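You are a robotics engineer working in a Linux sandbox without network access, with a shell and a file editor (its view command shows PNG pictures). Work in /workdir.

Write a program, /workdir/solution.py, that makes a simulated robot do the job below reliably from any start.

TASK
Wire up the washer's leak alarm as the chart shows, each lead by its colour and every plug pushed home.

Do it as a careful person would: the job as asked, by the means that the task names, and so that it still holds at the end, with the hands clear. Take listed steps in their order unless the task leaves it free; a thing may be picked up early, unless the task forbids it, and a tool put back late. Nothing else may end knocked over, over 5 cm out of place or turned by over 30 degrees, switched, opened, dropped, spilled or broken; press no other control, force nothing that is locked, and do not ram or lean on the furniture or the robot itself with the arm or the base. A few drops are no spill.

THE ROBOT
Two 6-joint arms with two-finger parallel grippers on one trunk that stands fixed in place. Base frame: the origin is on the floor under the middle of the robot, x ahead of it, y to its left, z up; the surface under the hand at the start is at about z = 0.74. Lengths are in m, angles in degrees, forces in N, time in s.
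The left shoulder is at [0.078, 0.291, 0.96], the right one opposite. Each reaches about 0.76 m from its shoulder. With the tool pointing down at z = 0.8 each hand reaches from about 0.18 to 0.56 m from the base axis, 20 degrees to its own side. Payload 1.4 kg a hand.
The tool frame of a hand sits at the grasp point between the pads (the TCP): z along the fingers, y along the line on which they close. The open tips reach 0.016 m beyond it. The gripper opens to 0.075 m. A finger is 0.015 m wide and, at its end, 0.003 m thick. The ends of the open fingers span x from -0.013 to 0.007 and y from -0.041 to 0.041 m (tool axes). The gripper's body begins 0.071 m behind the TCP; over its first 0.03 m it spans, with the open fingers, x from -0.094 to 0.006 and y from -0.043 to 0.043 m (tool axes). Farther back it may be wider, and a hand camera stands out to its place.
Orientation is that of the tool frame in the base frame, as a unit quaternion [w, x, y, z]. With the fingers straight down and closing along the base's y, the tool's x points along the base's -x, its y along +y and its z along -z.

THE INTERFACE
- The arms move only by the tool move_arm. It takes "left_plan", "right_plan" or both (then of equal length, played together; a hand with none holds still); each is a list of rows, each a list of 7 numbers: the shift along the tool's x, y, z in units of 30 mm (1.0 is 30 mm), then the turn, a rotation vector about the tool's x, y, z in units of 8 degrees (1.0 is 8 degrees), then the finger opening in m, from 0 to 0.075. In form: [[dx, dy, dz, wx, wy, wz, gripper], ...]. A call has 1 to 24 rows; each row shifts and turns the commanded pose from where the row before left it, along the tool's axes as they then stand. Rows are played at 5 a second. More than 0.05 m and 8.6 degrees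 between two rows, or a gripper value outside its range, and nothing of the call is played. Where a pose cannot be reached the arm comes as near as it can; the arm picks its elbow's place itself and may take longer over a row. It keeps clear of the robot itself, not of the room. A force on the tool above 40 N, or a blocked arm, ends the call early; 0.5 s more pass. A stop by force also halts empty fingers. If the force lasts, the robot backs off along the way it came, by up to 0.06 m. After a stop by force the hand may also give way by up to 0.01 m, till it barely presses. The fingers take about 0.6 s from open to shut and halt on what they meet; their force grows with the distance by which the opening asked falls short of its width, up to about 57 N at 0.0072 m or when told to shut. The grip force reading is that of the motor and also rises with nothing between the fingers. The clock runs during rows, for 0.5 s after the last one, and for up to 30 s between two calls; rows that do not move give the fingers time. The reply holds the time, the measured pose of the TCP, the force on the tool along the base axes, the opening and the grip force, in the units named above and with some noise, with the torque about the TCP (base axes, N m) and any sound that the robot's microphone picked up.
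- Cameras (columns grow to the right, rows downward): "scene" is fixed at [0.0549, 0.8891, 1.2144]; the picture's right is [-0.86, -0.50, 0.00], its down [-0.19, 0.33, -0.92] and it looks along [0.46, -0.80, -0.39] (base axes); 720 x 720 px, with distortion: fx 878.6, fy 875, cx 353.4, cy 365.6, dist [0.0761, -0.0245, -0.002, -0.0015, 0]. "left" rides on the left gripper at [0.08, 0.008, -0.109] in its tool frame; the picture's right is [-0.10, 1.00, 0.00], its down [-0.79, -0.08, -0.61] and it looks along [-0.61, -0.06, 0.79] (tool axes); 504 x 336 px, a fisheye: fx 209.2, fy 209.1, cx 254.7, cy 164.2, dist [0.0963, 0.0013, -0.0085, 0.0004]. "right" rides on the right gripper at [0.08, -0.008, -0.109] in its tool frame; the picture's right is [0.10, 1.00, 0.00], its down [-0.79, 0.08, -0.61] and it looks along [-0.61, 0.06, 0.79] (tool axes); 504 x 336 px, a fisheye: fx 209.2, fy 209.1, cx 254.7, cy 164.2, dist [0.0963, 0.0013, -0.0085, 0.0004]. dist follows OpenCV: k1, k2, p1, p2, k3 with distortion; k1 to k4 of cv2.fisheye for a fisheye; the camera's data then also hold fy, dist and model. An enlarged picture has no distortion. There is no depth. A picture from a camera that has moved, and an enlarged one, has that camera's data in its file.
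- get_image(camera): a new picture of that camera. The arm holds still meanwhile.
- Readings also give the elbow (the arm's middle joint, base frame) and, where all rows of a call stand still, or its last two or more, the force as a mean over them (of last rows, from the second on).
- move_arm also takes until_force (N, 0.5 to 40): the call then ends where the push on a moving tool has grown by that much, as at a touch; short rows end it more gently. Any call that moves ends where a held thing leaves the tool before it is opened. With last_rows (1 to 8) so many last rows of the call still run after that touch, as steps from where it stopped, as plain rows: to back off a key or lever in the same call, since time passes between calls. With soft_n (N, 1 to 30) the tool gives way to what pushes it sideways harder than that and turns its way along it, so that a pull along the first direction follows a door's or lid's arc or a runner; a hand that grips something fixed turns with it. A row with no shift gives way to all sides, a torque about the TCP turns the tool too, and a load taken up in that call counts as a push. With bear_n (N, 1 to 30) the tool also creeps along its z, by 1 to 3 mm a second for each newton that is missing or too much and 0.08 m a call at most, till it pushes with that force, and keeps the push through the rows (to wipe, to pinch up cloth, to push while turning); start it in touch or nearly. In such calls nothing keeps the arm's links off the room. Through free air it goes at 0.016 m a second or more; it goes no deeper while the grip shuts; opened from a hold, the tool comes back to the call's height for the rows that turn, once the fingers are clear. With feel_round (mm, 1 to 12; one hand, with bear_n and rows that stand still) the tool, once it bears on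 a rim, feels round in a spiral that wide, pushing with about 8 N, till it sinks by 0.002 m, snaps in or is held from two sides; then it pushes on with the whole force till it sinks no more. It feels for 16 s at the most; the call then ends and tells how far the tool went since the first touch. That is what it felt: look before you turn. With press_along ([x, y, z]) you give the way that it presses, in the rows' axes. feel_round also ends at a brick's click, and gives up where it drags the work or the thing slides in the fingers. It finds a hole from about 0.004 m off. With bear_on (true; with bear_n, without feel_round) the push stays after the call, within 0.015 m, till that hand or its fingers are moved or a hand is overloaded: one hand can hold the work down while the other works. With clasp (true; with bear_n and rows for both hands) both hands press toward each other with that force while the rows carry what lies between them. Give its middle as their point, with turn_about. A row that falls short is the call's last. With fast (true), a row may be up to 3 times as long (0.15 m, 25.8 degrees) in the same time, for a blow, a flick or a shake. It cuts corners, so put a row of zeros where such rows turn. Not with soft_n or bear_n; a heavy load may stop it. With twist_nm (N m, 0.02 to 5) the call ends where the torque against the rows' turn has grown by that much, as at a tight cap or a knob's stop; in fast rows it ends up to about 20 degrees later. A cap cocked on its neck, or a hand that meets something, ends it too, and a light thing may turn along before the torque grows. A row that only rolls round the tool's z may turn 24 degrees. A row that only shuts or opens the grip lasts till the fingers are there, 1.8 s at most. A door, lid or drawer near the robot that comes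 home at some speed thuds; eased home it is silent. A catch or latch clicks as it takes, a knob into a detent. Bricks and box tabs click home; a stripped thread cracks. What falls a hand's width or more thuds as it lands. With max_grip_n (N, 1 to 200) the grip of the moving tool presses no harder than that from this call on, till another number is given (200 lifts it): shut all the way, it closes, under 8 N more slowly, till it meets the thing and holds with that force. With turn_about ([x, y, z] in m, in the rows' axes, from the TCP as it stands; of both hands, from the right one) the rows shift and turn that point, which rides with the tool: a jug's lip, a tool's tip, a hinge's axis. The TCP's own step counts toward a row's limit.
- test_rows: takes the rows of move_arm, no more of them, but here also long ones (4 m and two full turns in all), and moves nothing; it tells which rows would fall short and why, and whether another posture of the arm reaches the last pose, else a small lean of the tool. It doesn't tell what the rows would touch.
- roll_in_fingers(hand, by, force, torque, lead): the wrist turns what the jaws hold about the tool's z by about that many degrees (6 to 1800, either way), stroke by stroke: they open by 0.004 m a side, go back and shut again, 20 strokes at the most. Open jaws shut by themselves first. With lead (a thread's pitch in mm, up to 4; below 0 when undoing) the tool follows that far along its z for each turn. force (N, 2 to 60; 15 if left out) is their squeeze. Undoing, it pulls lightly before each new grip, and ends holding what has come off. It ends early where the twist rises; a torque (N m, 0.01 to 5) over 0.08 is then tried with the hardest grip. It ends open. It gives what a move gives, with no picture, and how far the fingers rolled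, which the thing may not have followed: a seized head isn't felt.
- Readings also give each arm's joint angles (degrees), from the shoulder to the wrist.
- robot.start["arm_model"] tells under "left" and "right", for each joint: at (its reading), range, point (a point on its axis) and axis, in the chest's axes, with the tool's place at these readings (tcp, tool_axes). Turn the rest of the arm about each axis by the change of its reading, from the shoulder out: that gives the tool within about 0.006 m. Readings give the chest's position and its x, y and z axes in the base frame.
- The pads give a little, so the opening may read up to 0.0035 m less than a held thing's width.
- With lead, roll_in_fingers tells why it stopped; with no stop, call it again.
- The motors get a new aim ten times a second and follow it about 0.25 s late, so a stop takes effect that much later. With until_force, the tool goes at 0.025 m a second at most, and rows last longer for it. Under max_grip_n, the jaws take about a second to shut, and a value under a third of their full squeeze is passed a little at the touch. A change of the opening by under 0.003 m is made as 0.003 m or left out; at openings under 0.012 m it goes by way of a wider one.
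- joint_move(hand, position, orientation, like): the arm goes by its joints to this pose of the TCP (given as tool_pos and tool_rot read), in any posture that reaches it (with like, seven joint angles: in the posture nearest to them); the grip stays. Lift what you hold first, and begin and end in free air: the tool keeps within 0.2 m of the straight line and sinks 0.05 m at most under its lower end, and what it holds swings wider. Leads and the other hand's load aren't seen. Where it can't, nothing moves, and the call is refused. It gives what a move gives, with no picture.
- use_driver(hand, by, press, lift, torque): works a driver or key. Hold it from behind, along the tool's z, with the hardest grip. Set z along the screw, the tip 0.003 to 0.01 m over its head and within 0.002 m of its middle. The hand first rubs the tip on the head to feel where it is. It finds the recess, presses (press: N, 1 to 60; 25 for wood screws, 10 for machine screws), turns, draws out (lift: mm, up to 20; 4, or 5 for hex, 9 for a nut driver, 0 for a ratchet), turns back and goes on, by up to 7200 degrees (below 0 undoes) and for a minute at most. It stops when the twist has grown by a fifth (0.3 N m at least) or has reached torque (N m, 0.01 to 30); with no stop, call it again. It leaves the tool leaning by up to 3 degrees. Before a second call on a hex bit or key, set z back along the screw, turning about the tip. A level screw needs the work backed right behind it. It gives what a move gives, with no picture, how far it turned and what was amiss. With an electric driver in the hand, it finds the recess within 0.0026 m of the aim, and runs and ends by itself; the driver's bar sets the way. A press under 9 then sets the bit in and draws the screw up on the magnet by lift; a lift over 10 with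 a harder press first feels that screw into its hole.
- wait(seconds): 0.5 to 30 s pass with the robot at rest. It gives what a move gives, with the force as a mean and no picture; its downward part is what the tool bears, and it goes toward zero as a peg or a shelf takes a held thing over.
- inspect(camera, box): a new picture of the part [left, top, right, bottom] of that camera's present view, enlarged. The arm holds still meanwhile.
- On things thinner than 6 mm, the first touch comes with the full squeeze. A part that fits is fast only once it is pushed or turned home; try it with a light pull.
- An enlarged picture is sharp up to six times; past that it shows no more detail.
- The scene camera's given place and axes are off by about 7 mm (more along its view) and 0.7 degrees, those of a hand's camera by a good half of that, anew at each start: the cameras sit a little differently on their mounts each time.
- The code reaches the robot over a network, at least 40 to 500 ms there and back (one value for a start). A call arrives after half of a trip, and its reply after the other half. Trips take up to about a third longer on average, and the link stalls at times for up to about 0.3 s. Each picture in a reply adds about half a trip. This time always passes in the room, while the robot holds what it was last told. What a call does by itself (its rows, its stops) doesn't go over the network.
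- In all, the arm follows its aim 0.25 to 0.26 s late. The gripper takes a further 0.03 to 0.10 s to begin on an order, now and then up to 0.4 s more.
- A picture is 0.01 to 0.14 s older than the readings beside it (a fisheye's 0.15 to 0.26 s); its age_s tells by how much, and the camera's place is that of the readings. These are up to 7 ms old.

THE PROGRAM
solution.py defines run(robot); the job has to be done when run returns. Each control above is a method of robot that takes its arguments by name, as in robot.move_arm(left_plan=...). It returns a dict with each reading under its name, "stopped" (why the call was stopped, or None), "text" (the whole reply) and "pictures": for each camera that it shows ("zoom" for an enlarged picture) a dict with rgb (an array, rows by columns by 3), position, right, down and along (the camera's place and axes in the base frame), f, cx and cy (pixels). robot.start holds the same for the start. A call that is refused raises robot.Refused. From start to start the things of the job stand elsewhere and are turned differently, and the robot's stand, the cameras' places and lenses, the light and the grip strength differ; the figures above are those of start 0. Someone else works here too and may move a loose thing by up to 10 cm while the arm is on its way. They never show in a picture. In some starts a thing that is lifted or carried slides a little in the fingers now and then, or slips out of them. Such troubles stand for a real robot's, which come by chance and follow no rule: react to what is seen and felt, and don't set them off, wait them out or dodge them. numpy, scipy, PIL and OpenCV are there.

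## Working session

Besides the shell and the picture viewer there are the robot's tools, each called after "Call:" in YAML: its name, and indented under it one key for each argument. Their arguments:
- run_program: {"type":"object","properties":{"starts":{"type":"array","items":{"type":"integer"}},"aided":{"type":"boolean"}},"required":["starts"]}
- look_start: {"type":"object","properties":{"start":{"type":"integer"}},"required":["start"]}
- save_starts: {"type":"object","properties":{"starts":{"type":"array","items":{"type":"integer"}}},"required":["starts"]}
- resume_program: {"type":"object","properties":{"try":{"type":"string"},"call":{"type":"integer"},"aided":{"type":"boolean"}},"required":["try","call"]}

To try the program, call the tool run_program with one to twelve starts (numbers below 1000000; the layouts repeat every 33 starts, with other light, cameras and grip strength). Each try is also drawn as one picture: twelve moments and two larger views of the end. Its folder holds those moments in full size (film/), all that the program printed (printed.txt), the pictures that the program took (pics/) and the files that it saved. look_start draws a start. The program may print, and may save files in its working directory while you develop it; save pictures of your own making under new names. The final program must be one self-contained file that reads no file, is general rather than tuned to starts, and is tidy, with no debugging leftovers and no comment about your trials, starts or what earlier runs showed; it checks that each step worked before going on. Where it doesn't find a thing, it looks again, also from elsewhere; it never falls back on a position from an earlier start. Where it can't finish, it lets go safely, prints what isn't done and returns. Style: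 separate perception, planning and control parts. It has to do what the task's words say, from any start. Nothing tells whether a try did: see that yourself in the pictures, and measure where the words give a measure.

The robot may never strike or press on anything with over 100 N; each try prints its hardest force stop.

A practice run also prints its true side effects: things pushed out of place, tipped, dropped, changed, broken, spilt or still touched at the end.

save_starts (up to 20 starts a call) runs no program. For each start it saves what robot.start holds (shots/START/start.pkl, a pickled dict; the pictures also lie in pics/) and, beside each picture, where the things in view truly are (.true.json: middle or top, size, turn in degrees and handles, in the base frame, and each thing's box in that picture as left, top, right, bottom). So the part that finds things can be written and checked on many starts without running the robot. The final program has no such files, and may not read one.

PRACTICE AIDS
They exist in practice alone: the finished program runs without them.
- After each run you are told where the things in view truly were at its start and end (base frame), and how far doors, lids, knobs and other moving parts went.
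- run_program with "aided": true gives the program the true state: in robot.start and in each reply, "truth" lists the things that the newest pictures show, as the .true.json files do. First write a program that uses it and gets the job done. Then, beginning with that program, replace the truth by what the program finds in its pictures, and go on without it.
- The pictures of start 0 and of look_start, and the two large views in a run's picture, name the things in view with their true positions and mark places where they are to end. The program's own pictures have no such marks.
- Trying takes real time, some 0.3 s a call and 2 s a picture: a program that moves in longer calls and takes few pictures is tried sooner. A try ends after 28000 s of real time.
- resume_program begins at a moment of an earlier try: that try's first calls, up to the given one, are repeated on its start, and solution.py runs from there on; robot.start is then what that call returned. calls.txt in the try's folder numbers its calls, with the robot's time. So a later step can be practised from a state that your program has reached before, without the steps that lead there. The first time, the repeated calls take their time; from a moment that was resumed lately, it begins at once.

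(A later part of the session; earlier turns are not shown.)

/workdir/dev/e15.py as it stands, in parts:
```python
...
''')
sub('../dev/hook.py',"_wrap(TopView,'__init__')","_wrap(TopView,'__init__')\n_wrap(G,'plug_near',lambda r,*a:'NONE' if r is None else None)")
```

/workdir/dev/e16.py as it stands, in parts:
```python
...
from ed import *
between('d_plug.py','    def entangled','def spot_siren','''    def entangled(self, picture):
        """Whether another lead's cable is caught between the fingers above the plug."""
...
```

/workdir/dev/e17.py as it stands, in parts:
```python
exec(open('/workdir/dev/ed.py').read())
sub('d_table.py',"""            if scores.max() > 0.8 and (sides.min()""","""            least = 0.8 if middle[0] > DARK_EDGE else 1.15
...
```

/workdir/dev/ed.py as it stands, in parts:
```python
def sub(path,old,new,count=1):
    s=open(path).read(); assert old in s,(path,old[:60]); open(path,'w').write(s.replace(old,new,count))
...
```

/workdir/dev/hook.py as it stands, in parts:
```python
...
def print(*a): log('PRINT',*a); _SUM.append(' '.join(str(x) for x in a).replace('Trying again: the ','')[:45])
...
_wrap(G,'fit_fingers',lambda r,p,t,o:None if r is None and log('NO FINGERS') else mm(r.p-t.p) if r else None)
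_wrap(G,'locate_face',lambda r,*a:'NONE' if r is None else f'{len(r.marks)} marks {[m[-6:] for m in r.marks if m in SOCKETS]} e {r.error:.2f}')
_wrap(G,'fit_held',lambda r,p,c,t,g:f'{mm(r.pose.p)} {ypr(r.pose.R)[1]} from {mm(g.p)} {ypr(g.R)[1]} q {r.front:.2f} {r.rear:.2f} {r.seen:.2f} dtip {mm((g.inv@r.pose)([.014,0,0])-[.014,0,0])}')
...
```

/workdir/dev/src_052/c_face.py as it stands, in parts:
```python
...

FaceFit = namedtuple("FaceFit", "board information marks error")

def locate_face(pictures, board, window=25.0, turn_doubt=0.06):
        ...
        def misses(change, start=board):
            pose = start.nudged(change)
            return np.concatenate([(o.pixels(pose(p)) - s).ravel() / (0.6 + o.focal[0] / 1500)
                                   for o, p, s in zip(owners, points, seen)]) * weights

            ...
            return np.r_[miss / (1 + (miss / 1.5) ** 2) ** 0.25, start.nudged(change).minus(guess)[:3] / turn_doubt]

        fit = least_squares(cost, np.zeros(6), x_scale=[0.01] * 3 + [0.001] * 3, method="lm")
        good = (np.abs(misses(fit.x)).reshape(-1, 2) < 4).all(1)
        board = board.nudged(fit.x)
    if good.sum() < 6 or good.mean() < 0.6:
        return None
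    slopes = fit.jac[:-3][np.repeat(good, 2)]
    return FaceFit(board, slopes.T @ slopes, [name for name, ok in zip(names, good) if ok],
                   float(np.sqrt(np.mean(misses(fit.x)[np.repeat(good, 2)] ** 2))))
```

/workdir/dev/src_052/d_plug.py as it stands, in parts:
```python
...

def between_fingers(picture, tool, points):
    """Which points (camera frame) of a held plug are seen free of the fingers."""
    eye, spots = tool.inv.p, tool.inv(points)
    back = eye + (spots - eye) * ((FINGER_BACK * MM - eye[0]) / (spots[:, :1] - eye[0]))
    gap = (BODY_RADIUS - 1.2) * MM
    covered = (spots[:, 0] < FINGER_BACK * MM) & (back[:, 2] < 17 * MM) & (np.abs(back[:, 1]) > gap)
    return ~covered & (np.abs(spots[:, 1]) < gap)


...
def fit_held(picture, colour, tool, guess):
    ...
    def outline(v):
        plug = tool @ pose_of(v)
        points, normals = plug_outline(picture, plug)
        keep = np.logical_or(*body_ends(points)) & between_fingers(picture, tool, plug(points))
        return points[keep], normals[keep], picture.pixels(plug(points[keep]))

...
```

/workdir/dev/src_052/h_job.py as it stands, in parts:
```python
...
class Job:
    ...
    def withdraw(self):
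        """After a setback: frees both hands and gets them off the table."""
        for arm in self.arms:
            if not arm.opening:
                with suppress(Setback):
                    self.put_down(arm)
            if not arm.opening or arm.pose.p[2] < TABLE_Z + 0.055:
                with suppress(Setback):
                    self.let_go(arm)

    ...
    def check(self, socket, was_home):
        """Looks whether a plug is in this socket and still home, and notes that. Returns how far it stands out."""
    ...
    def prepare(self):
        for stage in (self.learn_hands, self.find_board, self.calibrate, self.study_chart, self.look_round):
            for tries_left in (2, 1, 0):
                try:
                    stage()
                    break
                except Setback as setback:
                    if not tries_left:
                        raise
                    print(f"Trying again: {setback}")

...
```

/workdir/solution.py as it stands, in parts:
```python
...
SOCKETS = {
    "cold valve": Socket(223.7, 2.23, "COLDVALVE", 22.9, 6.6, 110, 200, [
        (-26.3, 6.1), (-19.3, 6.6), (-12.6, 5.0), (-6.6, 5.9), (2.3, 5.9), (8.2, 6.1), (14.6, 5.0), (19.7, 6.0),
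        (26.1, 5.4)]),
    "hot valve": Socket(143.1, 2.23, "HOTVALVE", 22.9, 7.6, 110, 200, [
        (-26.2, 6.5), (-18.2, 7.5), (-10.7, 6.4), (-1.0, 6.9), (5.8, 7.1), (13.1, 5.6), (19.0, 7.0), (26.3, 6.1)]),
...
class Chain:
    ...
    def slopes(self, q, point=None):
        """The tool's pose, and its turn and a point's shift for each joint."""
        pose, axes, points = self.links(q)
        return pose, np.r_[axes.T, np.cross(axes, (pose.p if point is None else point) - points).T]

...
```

```bash
cd /workdir && cat src/e_kin.py src/g_arm.py; sed -n 300,332p src/h_job.py; sed -n 44,60p src/f_plan.py
```

```text
# ======================================================================================
# Planning: kinematics
# ======================================================================================

JOINTS = [0, 1, 3, 4, 5, 6]
STIFFNESS = np.array([80.0, 80.0, 80.0, 10.0, 10.0, 10.0])  # N m per radian
ELBOW = 2
TRUNK_FRONT = 0.162  # how far ahead of the base a hand camera has to stay when it is low


class Chain:
    """The six joints of an arm as the motors report them (base frame, radians)."""

    def __init__(self, start, side):
        model = start["arm_model"][side]
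        chest = Pose(np.transpose(start["chest axes"]), start["chest position"])
        self.at = np.radians(np.array(model["at"])[JOINTS])
        self.limits = np.radians(np.array(model["range"])[JOINTS])
        self.points = chest(np.array(model["point"])[JOINTS])
        self.axes = unit(np.array(model["axis"])[JOINTS] @ chest.R.T)
        self.tool = Pose(Rotation.from_matrix(chest.R @ np.transpose(model["tool_axes"])).as_matrix(),
                         chest(model["tcp"]))
        self.shoulder = self.points[0]

    def links(self, q):
        pose, axes, points = Pose(), [], []
        for axis, point, angle in zip(self.axes, self.points, q - self.at):
            axes.append(pose.R @ axis)
            points.append(pose(point))
            turn = rot(axis * angle)
            pose = pose @ Pose(turn, point - turn @ point)
        return pose @ self.tool, np.array(axes), np.array(points)

    def pose(self, q):
        return self.links(q)[0]

    def slopes(self, q, point=None):
        """The tool's pose, and its turn and a point's shift for each joint."""
        pose, axes, points = self.links(q)
        return pose, np.r_[axes.T, np.cross(axes, (pose.p if point is None else point) - points).T]

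    def guess(self, pose):
        """Joint angles of the right posture for a pose."""
        away = pose.p - self.shoulder
        azimuth, yaw = np.arctan2(away[1], away[0]), np.arctan2(-pose.R[0, 1], pose.R[1, 1])
        return np.array([-azimuth, 0.6, 1.7, 0.5, np.pi / 2, np.clip(wrap(yaw - azimuth), -2.0, 2.0)])

    def solve(self, pose, near=None, margin=0.05):
        """Joint angles for a pose, at least margin from their limits; None where there are none."""
        q = self.guess(pose) if near is None else near
        for _ in range(40):
            now, slopes = self.slopes(q)
            miss = pose.minus(now)
            if np.abs(miss).max() < 1e-5:
                return q if self.allows(q, margin) else None
            step = np.linalg.solve(slopes.T @ slopes + 1e-7 * np.eye(6), slopes.T @ miss)
            q = np.clip(q + step * min(1.0, 0.4 / np.abs(step).max()), *(self.limits + [-0.02, 0.02]).T)
        return None

    def allows(self, q, margin):
        return bool(((q > self.limits[:, 0] + margin) & (q < self.limits[:, 1] - margin)).all())


class Hand:
    """Where an arm's fingers and camera truly are for given joint readings."""

    DOUBT = np.r_[np.radians([1.5] * 6), np.radians([1.5] * 3), [3 * MM] * 3]

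    def __init__(self, start, side):
        self.side, self.chain = side, Chain(start, side)
        self.mount = self.chain.tool.inv @ Picture(start["pictures"][side]).read
        self.fingers = self.mount.inv @ Pose(p=FINGER_SHIFT * MM)  # in the camera
        self.errors = np.zeros(12)  # of the joint readings, and of the gripper on the wrist

    def offset(self, errors):
        return Pose(p=FINGER_SHIFT * MM).nudged(errors[6:])

    def pose(self, q, errors=None):
        errors = self.errors if errors is None else errors
        return self.chain.pose(q + errors[:6]) @ self.offset(errors)

    def camera(self, q, errors=None):
        return self.pose(q, errors) @ self.fingers.inv

    def solve(self, pose, near=None, margin=0.05):
        """Joint readings at which the fingers have this pose, or None."""
        q = self.chain.solve(pose @ self.offset(self.errors).inv, None if near is None else near + self.errors[:6], 0)
        return q - self.errors[:6] if q is not None and self.chain.allows(q - self.errors[:6], margin) else None

    def posture(self, pose, margin, least_bend):
        """Like solve, but with the elbow bent by at least so many degrees: a stretched arm steers badly."""
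        q = self.solve(pose, margin=margin)
        return q if q is not None and np.degrees(q[ELBOW]) > least_bend else None

    def trunk_gap(self, q):
        """How far the camera of a hand near the table is from where the robot would refuse to go."""
        corners = Solid(self.chain.pose(q) @ Pose(p=FINGER_SHIFT * MM), HAND_PARTS[-1]).lattice(1.0)
        return (corners[:, 0] + 0.3 * (corners[:, 2] - 0.8)).min() - TRUNK_FRONT

    def strain(self, q, point, force):
        """How far the soft joints have to be commanded beyond q to press with a force at a point."""
        return self.chain.slopes(q + self.errors[:6], point)[1][3:].T @ force / STIFFNESS

    def line(self, q_from, q_to, step):
        """Joint readings along a straight line of the fingers, in steps of at most this length."""
        a, b = self.pose(q_from), self.pose(q_to)
        count = int(np.ceil(max(np.linalg.norm(b.p - a.p) / step, np.abs(q_to - q_from).max() / (3.5 * step), 1)))
        path = []
        for share in np.arange(1, count) / count:
            q = q_from + share * (q_to - q_from)
            straight = self.solve(Pose(self.pose(q).R, a.p + share * (b.p - a.p)), q, 0.02)
            path.append(q if straight is None else straight)
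        return path + [q_to]


class Calibration:
    """Estimates the board's place and both hands' errors together, from sightings of the board's front."""

    SLOP = np.r_[np.radians([0.5] * 3), [1.5 * MM] * 3]

    def __init__(self, hands, place):
        self.hands = hands
        self.state = np.r_[place[:2], TABLE_Z + SOCKET_HEIGHT * MM, 0.0, np.zeros(12 * len(hands))]
        self.spread = np.diag(np.r_[0.05, 0.05, 0.3 * MM, 0.3, np.tile(Hand.DOUBT, len(hands))] ** 2)

    @property
    def board(self):
        return self.board_of(self.state)

    @staticmethod
    def board_of(state):
        return Pose(rot(UP * state[3]), state[:3])

    def expected(self, hand, q, state):
        errors = state[4:].reshape(-1, 12)[self.hands.index(hand)]
        return hand.camera(q, errors).inv @ self.board_of(state)

    def update(self, hand, q, fit):
        """Takes in a sighting and returns the board's best pose in that camera; None if it is implausible."""
        noise = np.linalg.inv(fit.information + np.diag([1.0] * 3 + [10.0] * 3)) * 4
        state = self.state
        for _ in range(2):
            expected = self.expected(hand, q, state)
            slopes = np.column_stack([self.expected(hand, q, state + step).minus(expected) / 1e-5
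                                      for step in np.eye(len(state)) * 1e-5])
            lever = np.eye(6)
            lever[3:, :3] = np.cross(np.eye(3), expected.p - hand.fingers.p).T
            total = slopes @ self.spread @ slopes.T + lever @ np.diag(self.SLOP**2) @ lever.T + noise
            surprise = fit.board.minus(expected) + slopes @ (state - self.state)
            weighed = np.linalg.solve(total, surprise)
            state = self.state + self.spread @ slopes.T @ weighed
        if surprise @ weighed > 150:
            return None
        self.state = state
        self.spread = self.spread - self.spread @ slopes.T @ np.linalg.solve(total, slopes @ self.spread)
        for each, errors in zip(self.hands, state[4:].reshape(-1, 12)):
            each.errors = errors
        return fit.board.nudged(-noise @ weighed)


# ======================================================================================
# Control
# ======================================================================================

ROW_SHIFT, ROW_TURN, MOST_ROWS = 0.03, np.radians(8), 24
WIDE_OPEN = 0.075
MOST_SAG = np.radians(1.5)
FRICTION = np.radians([0.17, 0.75, 0.4, 0.5, 0.4, 0.35])  # how far a joint trails its command


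class Setback(Exception):
    """A step did not work out; the job goes on from a new look."""


class Stopped(Setback):
    """The robot ended a move early."""


class Missed(Setback):
    """A held plug is not in its socket."""


class Arm:
    """Moves one arm in terms of its joint readings and takes its pictures."""

    def __init__(self, robot, side):
        self.robot, self.side = robot, side
        self.hand = Hand(robot.start, side)
        self.chain, self.sounds = self.hand.chain, []
        self.note(robot.start)
        self.aim, self.opening = self.q, WIDE_OPEN
        self.sag, self.friction = np.zeros(6), FRICTION.copy()
        self.lens = Picture(robot.start["pictures"][side])
        self.gain = white_balance(self.lens)

    @property
    def pose(self):
        return self.hand.pose(self.q)

    @property
    def snapped(self):
        return self.sounds[-1:] == ["snap"]

    def note(self, reply):
        q = np.radians(np.array(reply[self.side + "_joint angles"])[JOINTS])
        pose, slopes = self.chain.slopes(q)
        self.q = q + np.linalg.pinv(slopes[3:]) @ (np.array(reply[self.side + "_tool_pos"]) - pose.p)
        self.width = reply[self.side + "_gripper_width"]

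    def call(self, control, **arguments):
        """Uses one of the robot's controls and notes what was heard meanwhile."""
        try:
            reply = control(**arguments)
        except self.robot.Refused as refusal:
            raise Setback(f"the robot refused: {refusal}") from refusal
        for line in reply["text"].splitlines():
            if line.startswith("heard"):
                self.sounds += re.findall("snap|pop", line.replace("click", "snap"))
        return reply

    def rows(self, path):
        """The rows that lead the command through these joint angles, with the angles reached by each."""
        rows, q, pose = [], self.aim, self.chain.pose(self.aim)
        for goal in path:
            whole = self.chain.pose(goal).minus(pose)
            count = int(max(np.linalg.norm(whole[3:]) / 0.046, np.linalg.norm(whole[:3]) / ROW_TURN)) + 1
            for q_next in np.linspace(q, goal, count + 1)[1:]:
                following = self.chain.pose(q_next)
                step = pose.inv @ following
                rows.append((np.r_[step.p / ROW_SHIFT, rotvec(step.R) / ROW_TURN, self.opening].tolist(), q_next))
                q, pose = q_next, following
        return rows

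    def follow(self, path):
        """Plays the commands. Raises Stopped if the robot ends the move early."""
        rows = self.rows(path)
        for first in range(0, len(rows), MOST_ROWS):
            part = rows[first:first + MOST_ROWS]
            reply = self.call(self.robot.move_arm, **{self.side + "_plan": [row for row, _ in part]})
            self.note(reply)
            self.aim = part[-1][1]
            if reply["stopped"]:
                self.restart("now the measured one" in reply["stopped"])
                raise Stopped(reply["stopped"].split(";")[0])
            if "out of reach" in reply["text"]:
                self.restart(False)
                raise Stopped(f"the {self.side} arm fell short")

    def restart(self, known):
        """Makes the command equal to where the arm is."""
        self.aim = self.q
        if not known:
            pose, like = self.chain.pose(self.q), np.insert(np.degrees(self.q), 2, 0.0)
            self.note(self.call(self.robot.joint_move, hand=self.side, position=pose.p.tolist(), like=like.tolist(),
                                orientation=np.roll(Rotation.from_matrix(pose.R).as_quat(), 1).tolist()))

    def lead(self, q_from, q_to):
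        """How far the command has to run ahead for the joints to come from one place to the other."""
        change = q_to - q_from
        return np.where(np.abs(change) > np.radians(0.07), self.sag + self.friction * np.sign(change),
                        np.clip(self.aim - self.q, self.sag - self.friction, self.sag + self.friction))

    def move(self, goals, step=0.035, rest=0, free=True):
        """Goes in straight lines through these joint readings; free says that nothing is touched at the end."""
        path = [self.q]
        for goal in goals:
            path += self.hand.line(path[-1], goal, step)
        commands = [b + self.lead(a, b) for a, b in zip(path, path[1:])]
        before, way = self.q, np.sign(path[-1] - path[-2])
        self.follow(commands + commands[-1:] * rest)
        lag = self.aim - self.q
        if free and np.abs(lag - self.sag).max() > np.radians(6):
            self.restart(False)
            raise Setback(f"the {self.side} arm did not get where it was sent")
        if free:
            moved = np.abs(self.q - before) > np.radians(0.25)
            surprise = np.where(moved, lag - self.sag - self.friction * way, 0.0)
            self.friction = np.clip(self.friction + 0.1 * surprise * way, 0.4 * FRICTION, 2.5 * FRICTION)
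            sag = np.clip(self.sag + 0.5 * surprise, lag - 1.3 * self.friction, lag + 1.3 * self.friction)
            self.sag = np.clip(sag, -MOST_SAG, MOST_SAG)

    def joints(self, pose):
        q = self.hand.solve(pose, self.q, 0.02)
        if q is None:
            q = self.hand.solve(pose, None, 0.02)
        if q is None:
            raise Setback(f"a place is out of the {self.side} arm's reach")
        return q

    def reach(self, *poses, **options):
        self.move([self.joints(pose) for pose in poses], **options)

    def settle(self, pose, tolerance, tries=4, step=0.012):
        """Corrects until the fingers are within tolerance (along the base axes) of the pose."""
        for _ in range(tries):
            if (np.abs(self.pose.p - pose.p) < tolerance).all():
                break
            self.reach(pose, step=step, rest=1)

    def press(self, steps, point, direction):
        """Passes through poses, each with a force along a direction at a point of the finger frame."""
        commands, q = [], self.q
        for pose, force in steps:
            before, q = q, self.joints(pose)
            commands.append(q + self.sag + self.friction * np.sign(q - before) * (force == 0)
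                            + self.hand.strain(q, pose(point), force * direction))
        if not all(self.chain.allows(command, 0.0) for command in commands):
            raise Setback(f"the {self.side} arm cannot press so hard there")
        self.follow(commands)

    def grip(self, opening):
        if opening and not self.opening:
            with suppress(Stopped):
                self.follow([self.q] * 2)  # the robot forgets a pending push as the fingers open
            self.aim = self.q
        self.opening = opening
        for _ in range(3):
            with suppress(Stopped):
                return self.follow([self.aim] * 2)
        raise Setback(f"the {self.side} fingers are hindered")

    def look(self, points=None, margin=4):
        """An enlarged picture that shows these points (base frame) as far as possible, or else the whole view."""
        height, width = self.lens.rgb.shape[:2]
        box = [0, 0, width, height]
        if points is not None:
            uv = self.lens.pixels(self.hand.camera(self.q).inv(points))
            low, high = np.clip([uv.min(0) - margin, uv.max(0) + margin], 0, [width, height])
            half = np.minimum(np.maximum((high - low) / 2, max(42, 0.2 * (high - low).max())), [width / 2, height / 2])
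            middle = np.clip((low + high) / 2, half, [width, height] - half)
            box = [int(v) for v in np.r_[middle - half, middle + half]]
        picture = Picture(self.call(self.robot.inspect, camera=self.side, box=box)["pictures"]["zoom"])
        picture.q = self.chain.solve(picture.read @ self.hand.mount.inv, self.q, -1.0)
        picture.pose = self.hand.camera(picture.q)
        picture.balanced = balanced(picture.rgb, self.gain)
        picture.fingers, picture.opening = self.hand.fingers, self.width
        return picture


        """Looks at the held plug and the board together. Returns the seat as the hand now finds it."""
        seat = self.scene.seat(socket)
        close = self.look_at_held(arm, hold)
        board = self.sight_board(arm, [arm.look(seat(SOCKET_SURROUNDINGS)), close])
        if board is None:
            raise Setback(f"the {socket} socket could not be seen")
        return self.scene.seat(socket, board)

    def feel_face(self, arm, hold, socket, seat):
        """Touches the pin lightly to the housing beside the socket, to learn how far it stands out of the fingers."""
        beside = (6 * MM * np.sign(arm.chain.shoulder[1]), 0)
        arm.reach(aiming(seat, hold, 9 * MM, beside), step=0.005)
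        steps = [(aiming(seat, hold, standoff * MM, beside), 0) for standoff in (6, 3, 0, -2)]
        steps += [(aiming(seat, hold, -4 * MM, beside), TOUCH * share) for share in (0.3, 0.7, 1, 1)]
        with suppress(Stopped):
            arm.press(steps, hold.tip, seat.R[:, 0])
        seat = self.sight_seat(arm, hold, socket)
        hold.draw_back(arm.hand.fingers.inv.p, (seat.inv @ arm.pose)(hold.tip)[0], arm.pose.R.T @ seat.R[:, 0])
        arm.reach(arm.pose.shifted(-5 * MM * seat.R[:, 0]), step=0.005, free=False)
        if setback_of(hold) < 2 * MM:
            raise Setback(f"the {hold.colour} plug sits too deep in the fingers")
        return seat

    def enter(self, arm, hold, socket):
        """Brings the pin into the socket, steering by sight. Returns the seat."""
        seat = self.scene.seat(socket)
        self.go(arm, arm.joints(aiming(seat, hold, 0.04, (0, 0.025))), holding=True)
        arm.reach(aiming(seat, hold, 0.026), aiming(seat, hold, 0.018), step=0.012, rest=2)
        seat = self.feel_face(arm, hold, socket, self.sight_seat(arm, hold, socket))
        for offset in AIM_OFFSETS:
            seat = self.line_up(arm, hold, socket, seat, offset)
            steps = [(aiming(seat, hold, standoff * MM, offset), 0) for standoff in (2, 0, -2, -4)]
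            self.wiggle(arm, hold, aiming(seat, hold, -5 * MM, offset), seat, LIGHT_PUSH, steps)
    """The pose, between fingers that stand on the table, of a plug that lies with its middle about there."""
    x, _, z = fingers.inv([*middle[:2], fingers(FINGER_TIP)[2] + BODY_RADIUS * MM])
    return held_pose(x, z, np.arcsin(-fingers.R[2, 0]))


def setback_of(hold):
    """How far the fingertips are behind the middle of a held plug."""
    return -(hold.pose.inv(FINGER_TIP)[0] + BODY_LENGTH / 2 * MM)


def aiming(seat, hold, standoff, offset=(0, 0)):
    """The fingers' pose that puts a held plug's tip this far in front of a socket, and so much to its left and up."""
    return seat @ Pose(p=[-standoff - PIN_LENGTH[hold.colour] * MM, *offset]) @ hold.pose.inv


def stretch(hand, points, yaws, tilt):
    """Roughly how far the wrist is from the shoulder in many grasps at once; endless where the arm cannot be so."""
```

```bash
cd /workdir && cat > dev/unused.py <<'E'
import ast,re,collections
src=open('/workdir/solution.py').read(); t=ast.parse(src)
names=collections.Counter(re.findall(r'[A-Za-z_]\w*',src))
defs=[]
for n in ast.walk(t):
    if isinstance(n,(ast.FunctionDef,ast.ClassDef)): defs.append(n.name)
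    if isinstance(n,ast.alias): defs.append(n.asname or n.name)
for n in t.body:
    if isinstance(n,ast.Assign):
        for x in n.targets: defs+= [m.id for m in ast.walk(x) if isinstance(m,ast.Name)]
print('unused top', [d for d in defs if names[d]<2])
for f in ast.walk(t):
    if isinstance(f,ast.FunctionDef):
        st={m.id for m in ast.walk(f) if isinstance(m,ast.Name) and isinstance(m.ctx,ast.Store)}|{a.arg for a in f.args.args}
        ld={m.id for m in ast.walk(f) if isinstance(m,ast.Name) and isinstance(m.ctx,ast.Load)}
        u=st-ld-{'_','self'}
        if u: print(f.name,u)
at=collections.Counter(); st=set()
for m in ast.walk(t):
    if isinstance(m,ast.Attribute):
        if isinstance(m.ctx,ast.Store): st.add(m.attr)
        else: at[m.attr]+=1
print('attrs never read',[a for a in st if not at[a]])
print('long',[i for i,l in enumerate(src.split('\n'),1) if len(l)>120],'trail',[i for i,l in enumerate(src.split('\n'),1) if l!=l.rstrip()])
print('3blank',src.count('\n\n\n\n'),'end',repr(src[-30:]))
print(re.findall(r'open\(|pickle|import os|truth|aided|\btry\d|start \d|trial',src))
E
python dev/unused.py; grep -n "\.marks\|\.error\b" solution.py; grep -n "#" solution.py | grep -v "# ====" | cut -c1-170
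```

```text
unused top ['__matmul__', '__call__']
between_fingers {'picture'}
locate_chart {'row'}
attrs never read []
long [] trail []
3blank 0 end ' {setback}")\n    job.finish()\n'
[]
16:# Geometry
145:# What the things look like (sizes in mm)
147:# Board frame: x into the front faces, y to the left along the row, z up; the origin is
148:# the controller's middle socket.
175:# Plug frame: x along the pin, the origin in the middle of the body's front.
181:CABLE_LENGTH = 0.37  # in m
183:# Finger frame (the tool's axes): the outer edge of a finger's back as (thickness, z), the corners of a
184:# finger as (x, distance from its pad, z), and the other parts of the hand as boxes.
186:FINGER_TIP = np.array([4.0, 0.0, 20.7]) * MM  # in m: the point that meets the table
192:    [(-94, -72, -105), (8, 72, -58)],  # slides
193:    [(-78, -34, -230), (-8, 34, -105)],  # wrist
194:    [(58, -28, -135), (104, 28, -95)],  # camera
196:FINGER_SHIFT = np.array([1.0, -0.6, -10.0])  # of this frame from the one that the arm reports
199:DARK_EDGE = 0.225  # in m: nearer to the robot than this, the table itself may look black
202:    [(-11, -354, -38), (72, 279, -25)],  # base plate
203:    [(0, -334, -26), (62, 257, 36)],  # housings
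204:    [(10, 105, 35), (52, 270, 70)],  # valve bodies
205:    [(6, -170, 35), (56, -117, 50)],  # horn
206:    [(6, -327, 35), (56, -274, 46)],  # probe
209:# Chart frame: x into the sheet, y to its left, z up along it; the origin is in the middle of its lower edge.
214:CHART_COLUMNS = [(143.7, 86.0), (-133.7, 103.0)]  # the controller's and the devices': middle, widest word
219:# Perception: the board's front
222:FACE_SCALE = 4.0  # pixels per mm in straightened views of the front
360:# Perception: colours, plugs and fingers
365:        "orange": (24, 9, 0.68)}  # middle and spread of the hue, least saturation
616:    LOOKS_RAISED = np.radians(2.4)  # the pitch that the shading of a plug's ends feigns
617:    TRUST = np.array([1.0, 0.0, 9.0])  # in what the grasp tells of the plug's place along, across and upward
664:            if colour == "black":  # the rear of the plug is dark anyway, in the fingers' shade
682:# Perception: the leads on the table
685:# A score of 0 marks a plug that is not seen itself, but is expected at the end of its cable.
688:# Round the middle of a lying plug: where its colour should show (weight above 0) and where not.
692:# The same in space, for a close and slanting view from either end.
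738:        self.maps["black"] *= 1 - cv2.dilate(coloured, disc(2))  # the blurred rim of a coloured lead looks grey
907:# Perception: the chart
981:# Planning: kinematics
985:STIFFNESS = np.array([80.0, 80.0, 80.0, 10.0, 10.0, 10.0])  # N m per radian
987:TRUNK_FRONT = 0.162  # how far ahead of the base a hand camera has to stay when it is low
1051:        self.fingers = self.mount.inv @ Pose(p=FINGER_SHIFT * MM)  # in the camera
1052:        self.errors = np.zeros(12)  # of the joint readings, and of the gripper on the wrist
1141:# Planning: where to look, what to take and which way to go
1144:OPEN = 0.024  # the fingers' opening round a plug
1147:GRIP_SETBACK = 12.0 * MM  # of the fingertips from a plug's middle, so that the fingers stay off the housings
1150:PLUG_WIDTHS = (0.0108, 0.0141)  # what the opening reads with a plug in the fingers
1154:# Where to pinch a lead: a point, the direction towards the plug's pin, and how far behind the plug's middle it is.
1213:        self.plugged = {}  # for each socket with a plug in it: whether that is known to be home
1214:        self.views = []  # of the table, the newest first
1215:        self.overlaps = set()  # pairs of colours whose first lead was seen on top of the second
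1216:        self.snags = []  # points at which taking a lead went wrong or did not help
1217:        self.missed_places = []  # to which a plug was brought in vain
1459:# Control
1465:FRICTION = np.radians([0.17, 0.75, 0.4, 0.5, 0.4, 0.35])  # how far a joint trails its command
1611:                self.follow([self.q] * 2)  # the robot forgets a pending push as the fingers open
1639:PUSHES = [(13, 0), (16, 0), (16, -2.5), (16, 2.5), (20, 0), (20, -3), (20, 3), (24, 0)]  # force, pitch in degrees
1641:SNUG_GAP, HOME_GAP = 1.2 * MM, 2.3 * MM  # the most that a plug seems to stand out at the very end, and when latched
1651:        self.doubtful, self.pushed_again = set(), set()  # sockets
1656:    # ---- getting about
1695:    # ---- getting to know the place
1767:    # ---- finding leads
1813:    # ---- taking and moving leads
1925:    # ---- plugging in
2026:            self.wiggle(arm, hold, seat @ hold.pose.inv, seat, max(force, 20))  # the latch takes short of the end
2141:    # ---- the whole job
```

```bash
cd /workdir && grep -l Traceback runs/*/log.txt | tail -5; cat > dev/e18.py <<'E'
exec(open('/workdir/dev/ed.py').read())
sub('c_face.py','"board information marks error"','"board information"')
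sub('c_face.py',"""    return FaceFit(board, slopes.T @ slopes, [name for name, ok in zip(names, good) if ok],
                   float(np.sqrt(np.mean(misses(fit.x)[np.repeat(good, 2)] ** 2))))
""","""    return FaceFit(board, slopes.T @ slopes)
""")
sub('d_plug.py','def between_fingers(picture, tool, points)','def between_fingers(tool, points)')
sub('d_plug.py','between_fingers(picture, tool, plug(points))','between_fingers(tool, plug(points))')
sub('g_arm.py','''class Arm:
''','''FAULTS = (Setback, ValueError, cv2.error)  # a picture that shows too little may also upset a fit


class Arm:
''')
sub('h_job.py',"""                except Setback as setback:
                    if not tries_left:""","""                except FAULTS as setback:
                    if not tries_left:""")
sub('h_job.py',"""            with suppress(Setback):
                self.check(socket, self.scene""","""            with suppress(*FAULTS):
                self.check(socket, self.scene""")
sub('h_job.py',"""            except Setback as setback:
                print(f"Trying again: {setback}")
                self.withdraw()""","""            except FAULTS as setback:
                print(f"Trying again: {setback}")
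                self.withdraw()""")
sub('h_job.py',"""    except Setback as setback:
        print(f"Stopped""","""    except FAULTS as setback:
        print(f"Stopped""")
sub('../dev/hook.py',"""f'{len(r.marks)} marks {[m[-6:] for m in r.marks if m in SOCKETS]} e {r.error:.2f}'""","None")
E
(cd src && python ../dev/e18.py) && dev/build.sh && python dev/unused.py && cp -r src dev/src_054 && cp solution.py dev/final_054.py && python -c "import solution; print('ok')"
```

```text
runs/029_start0/log.txt
runs/029_start1/log.txt
runs/029_start2/log.txt
runs/029_start3/log.txt
2267 solution.py
unused top ['__matmul__', '__call__']
locate_chart {'row'}
attrs never read []
long [] trail []
3blank 0 end ' {setback}")\n    job.finish()\n'
[]
ok
```

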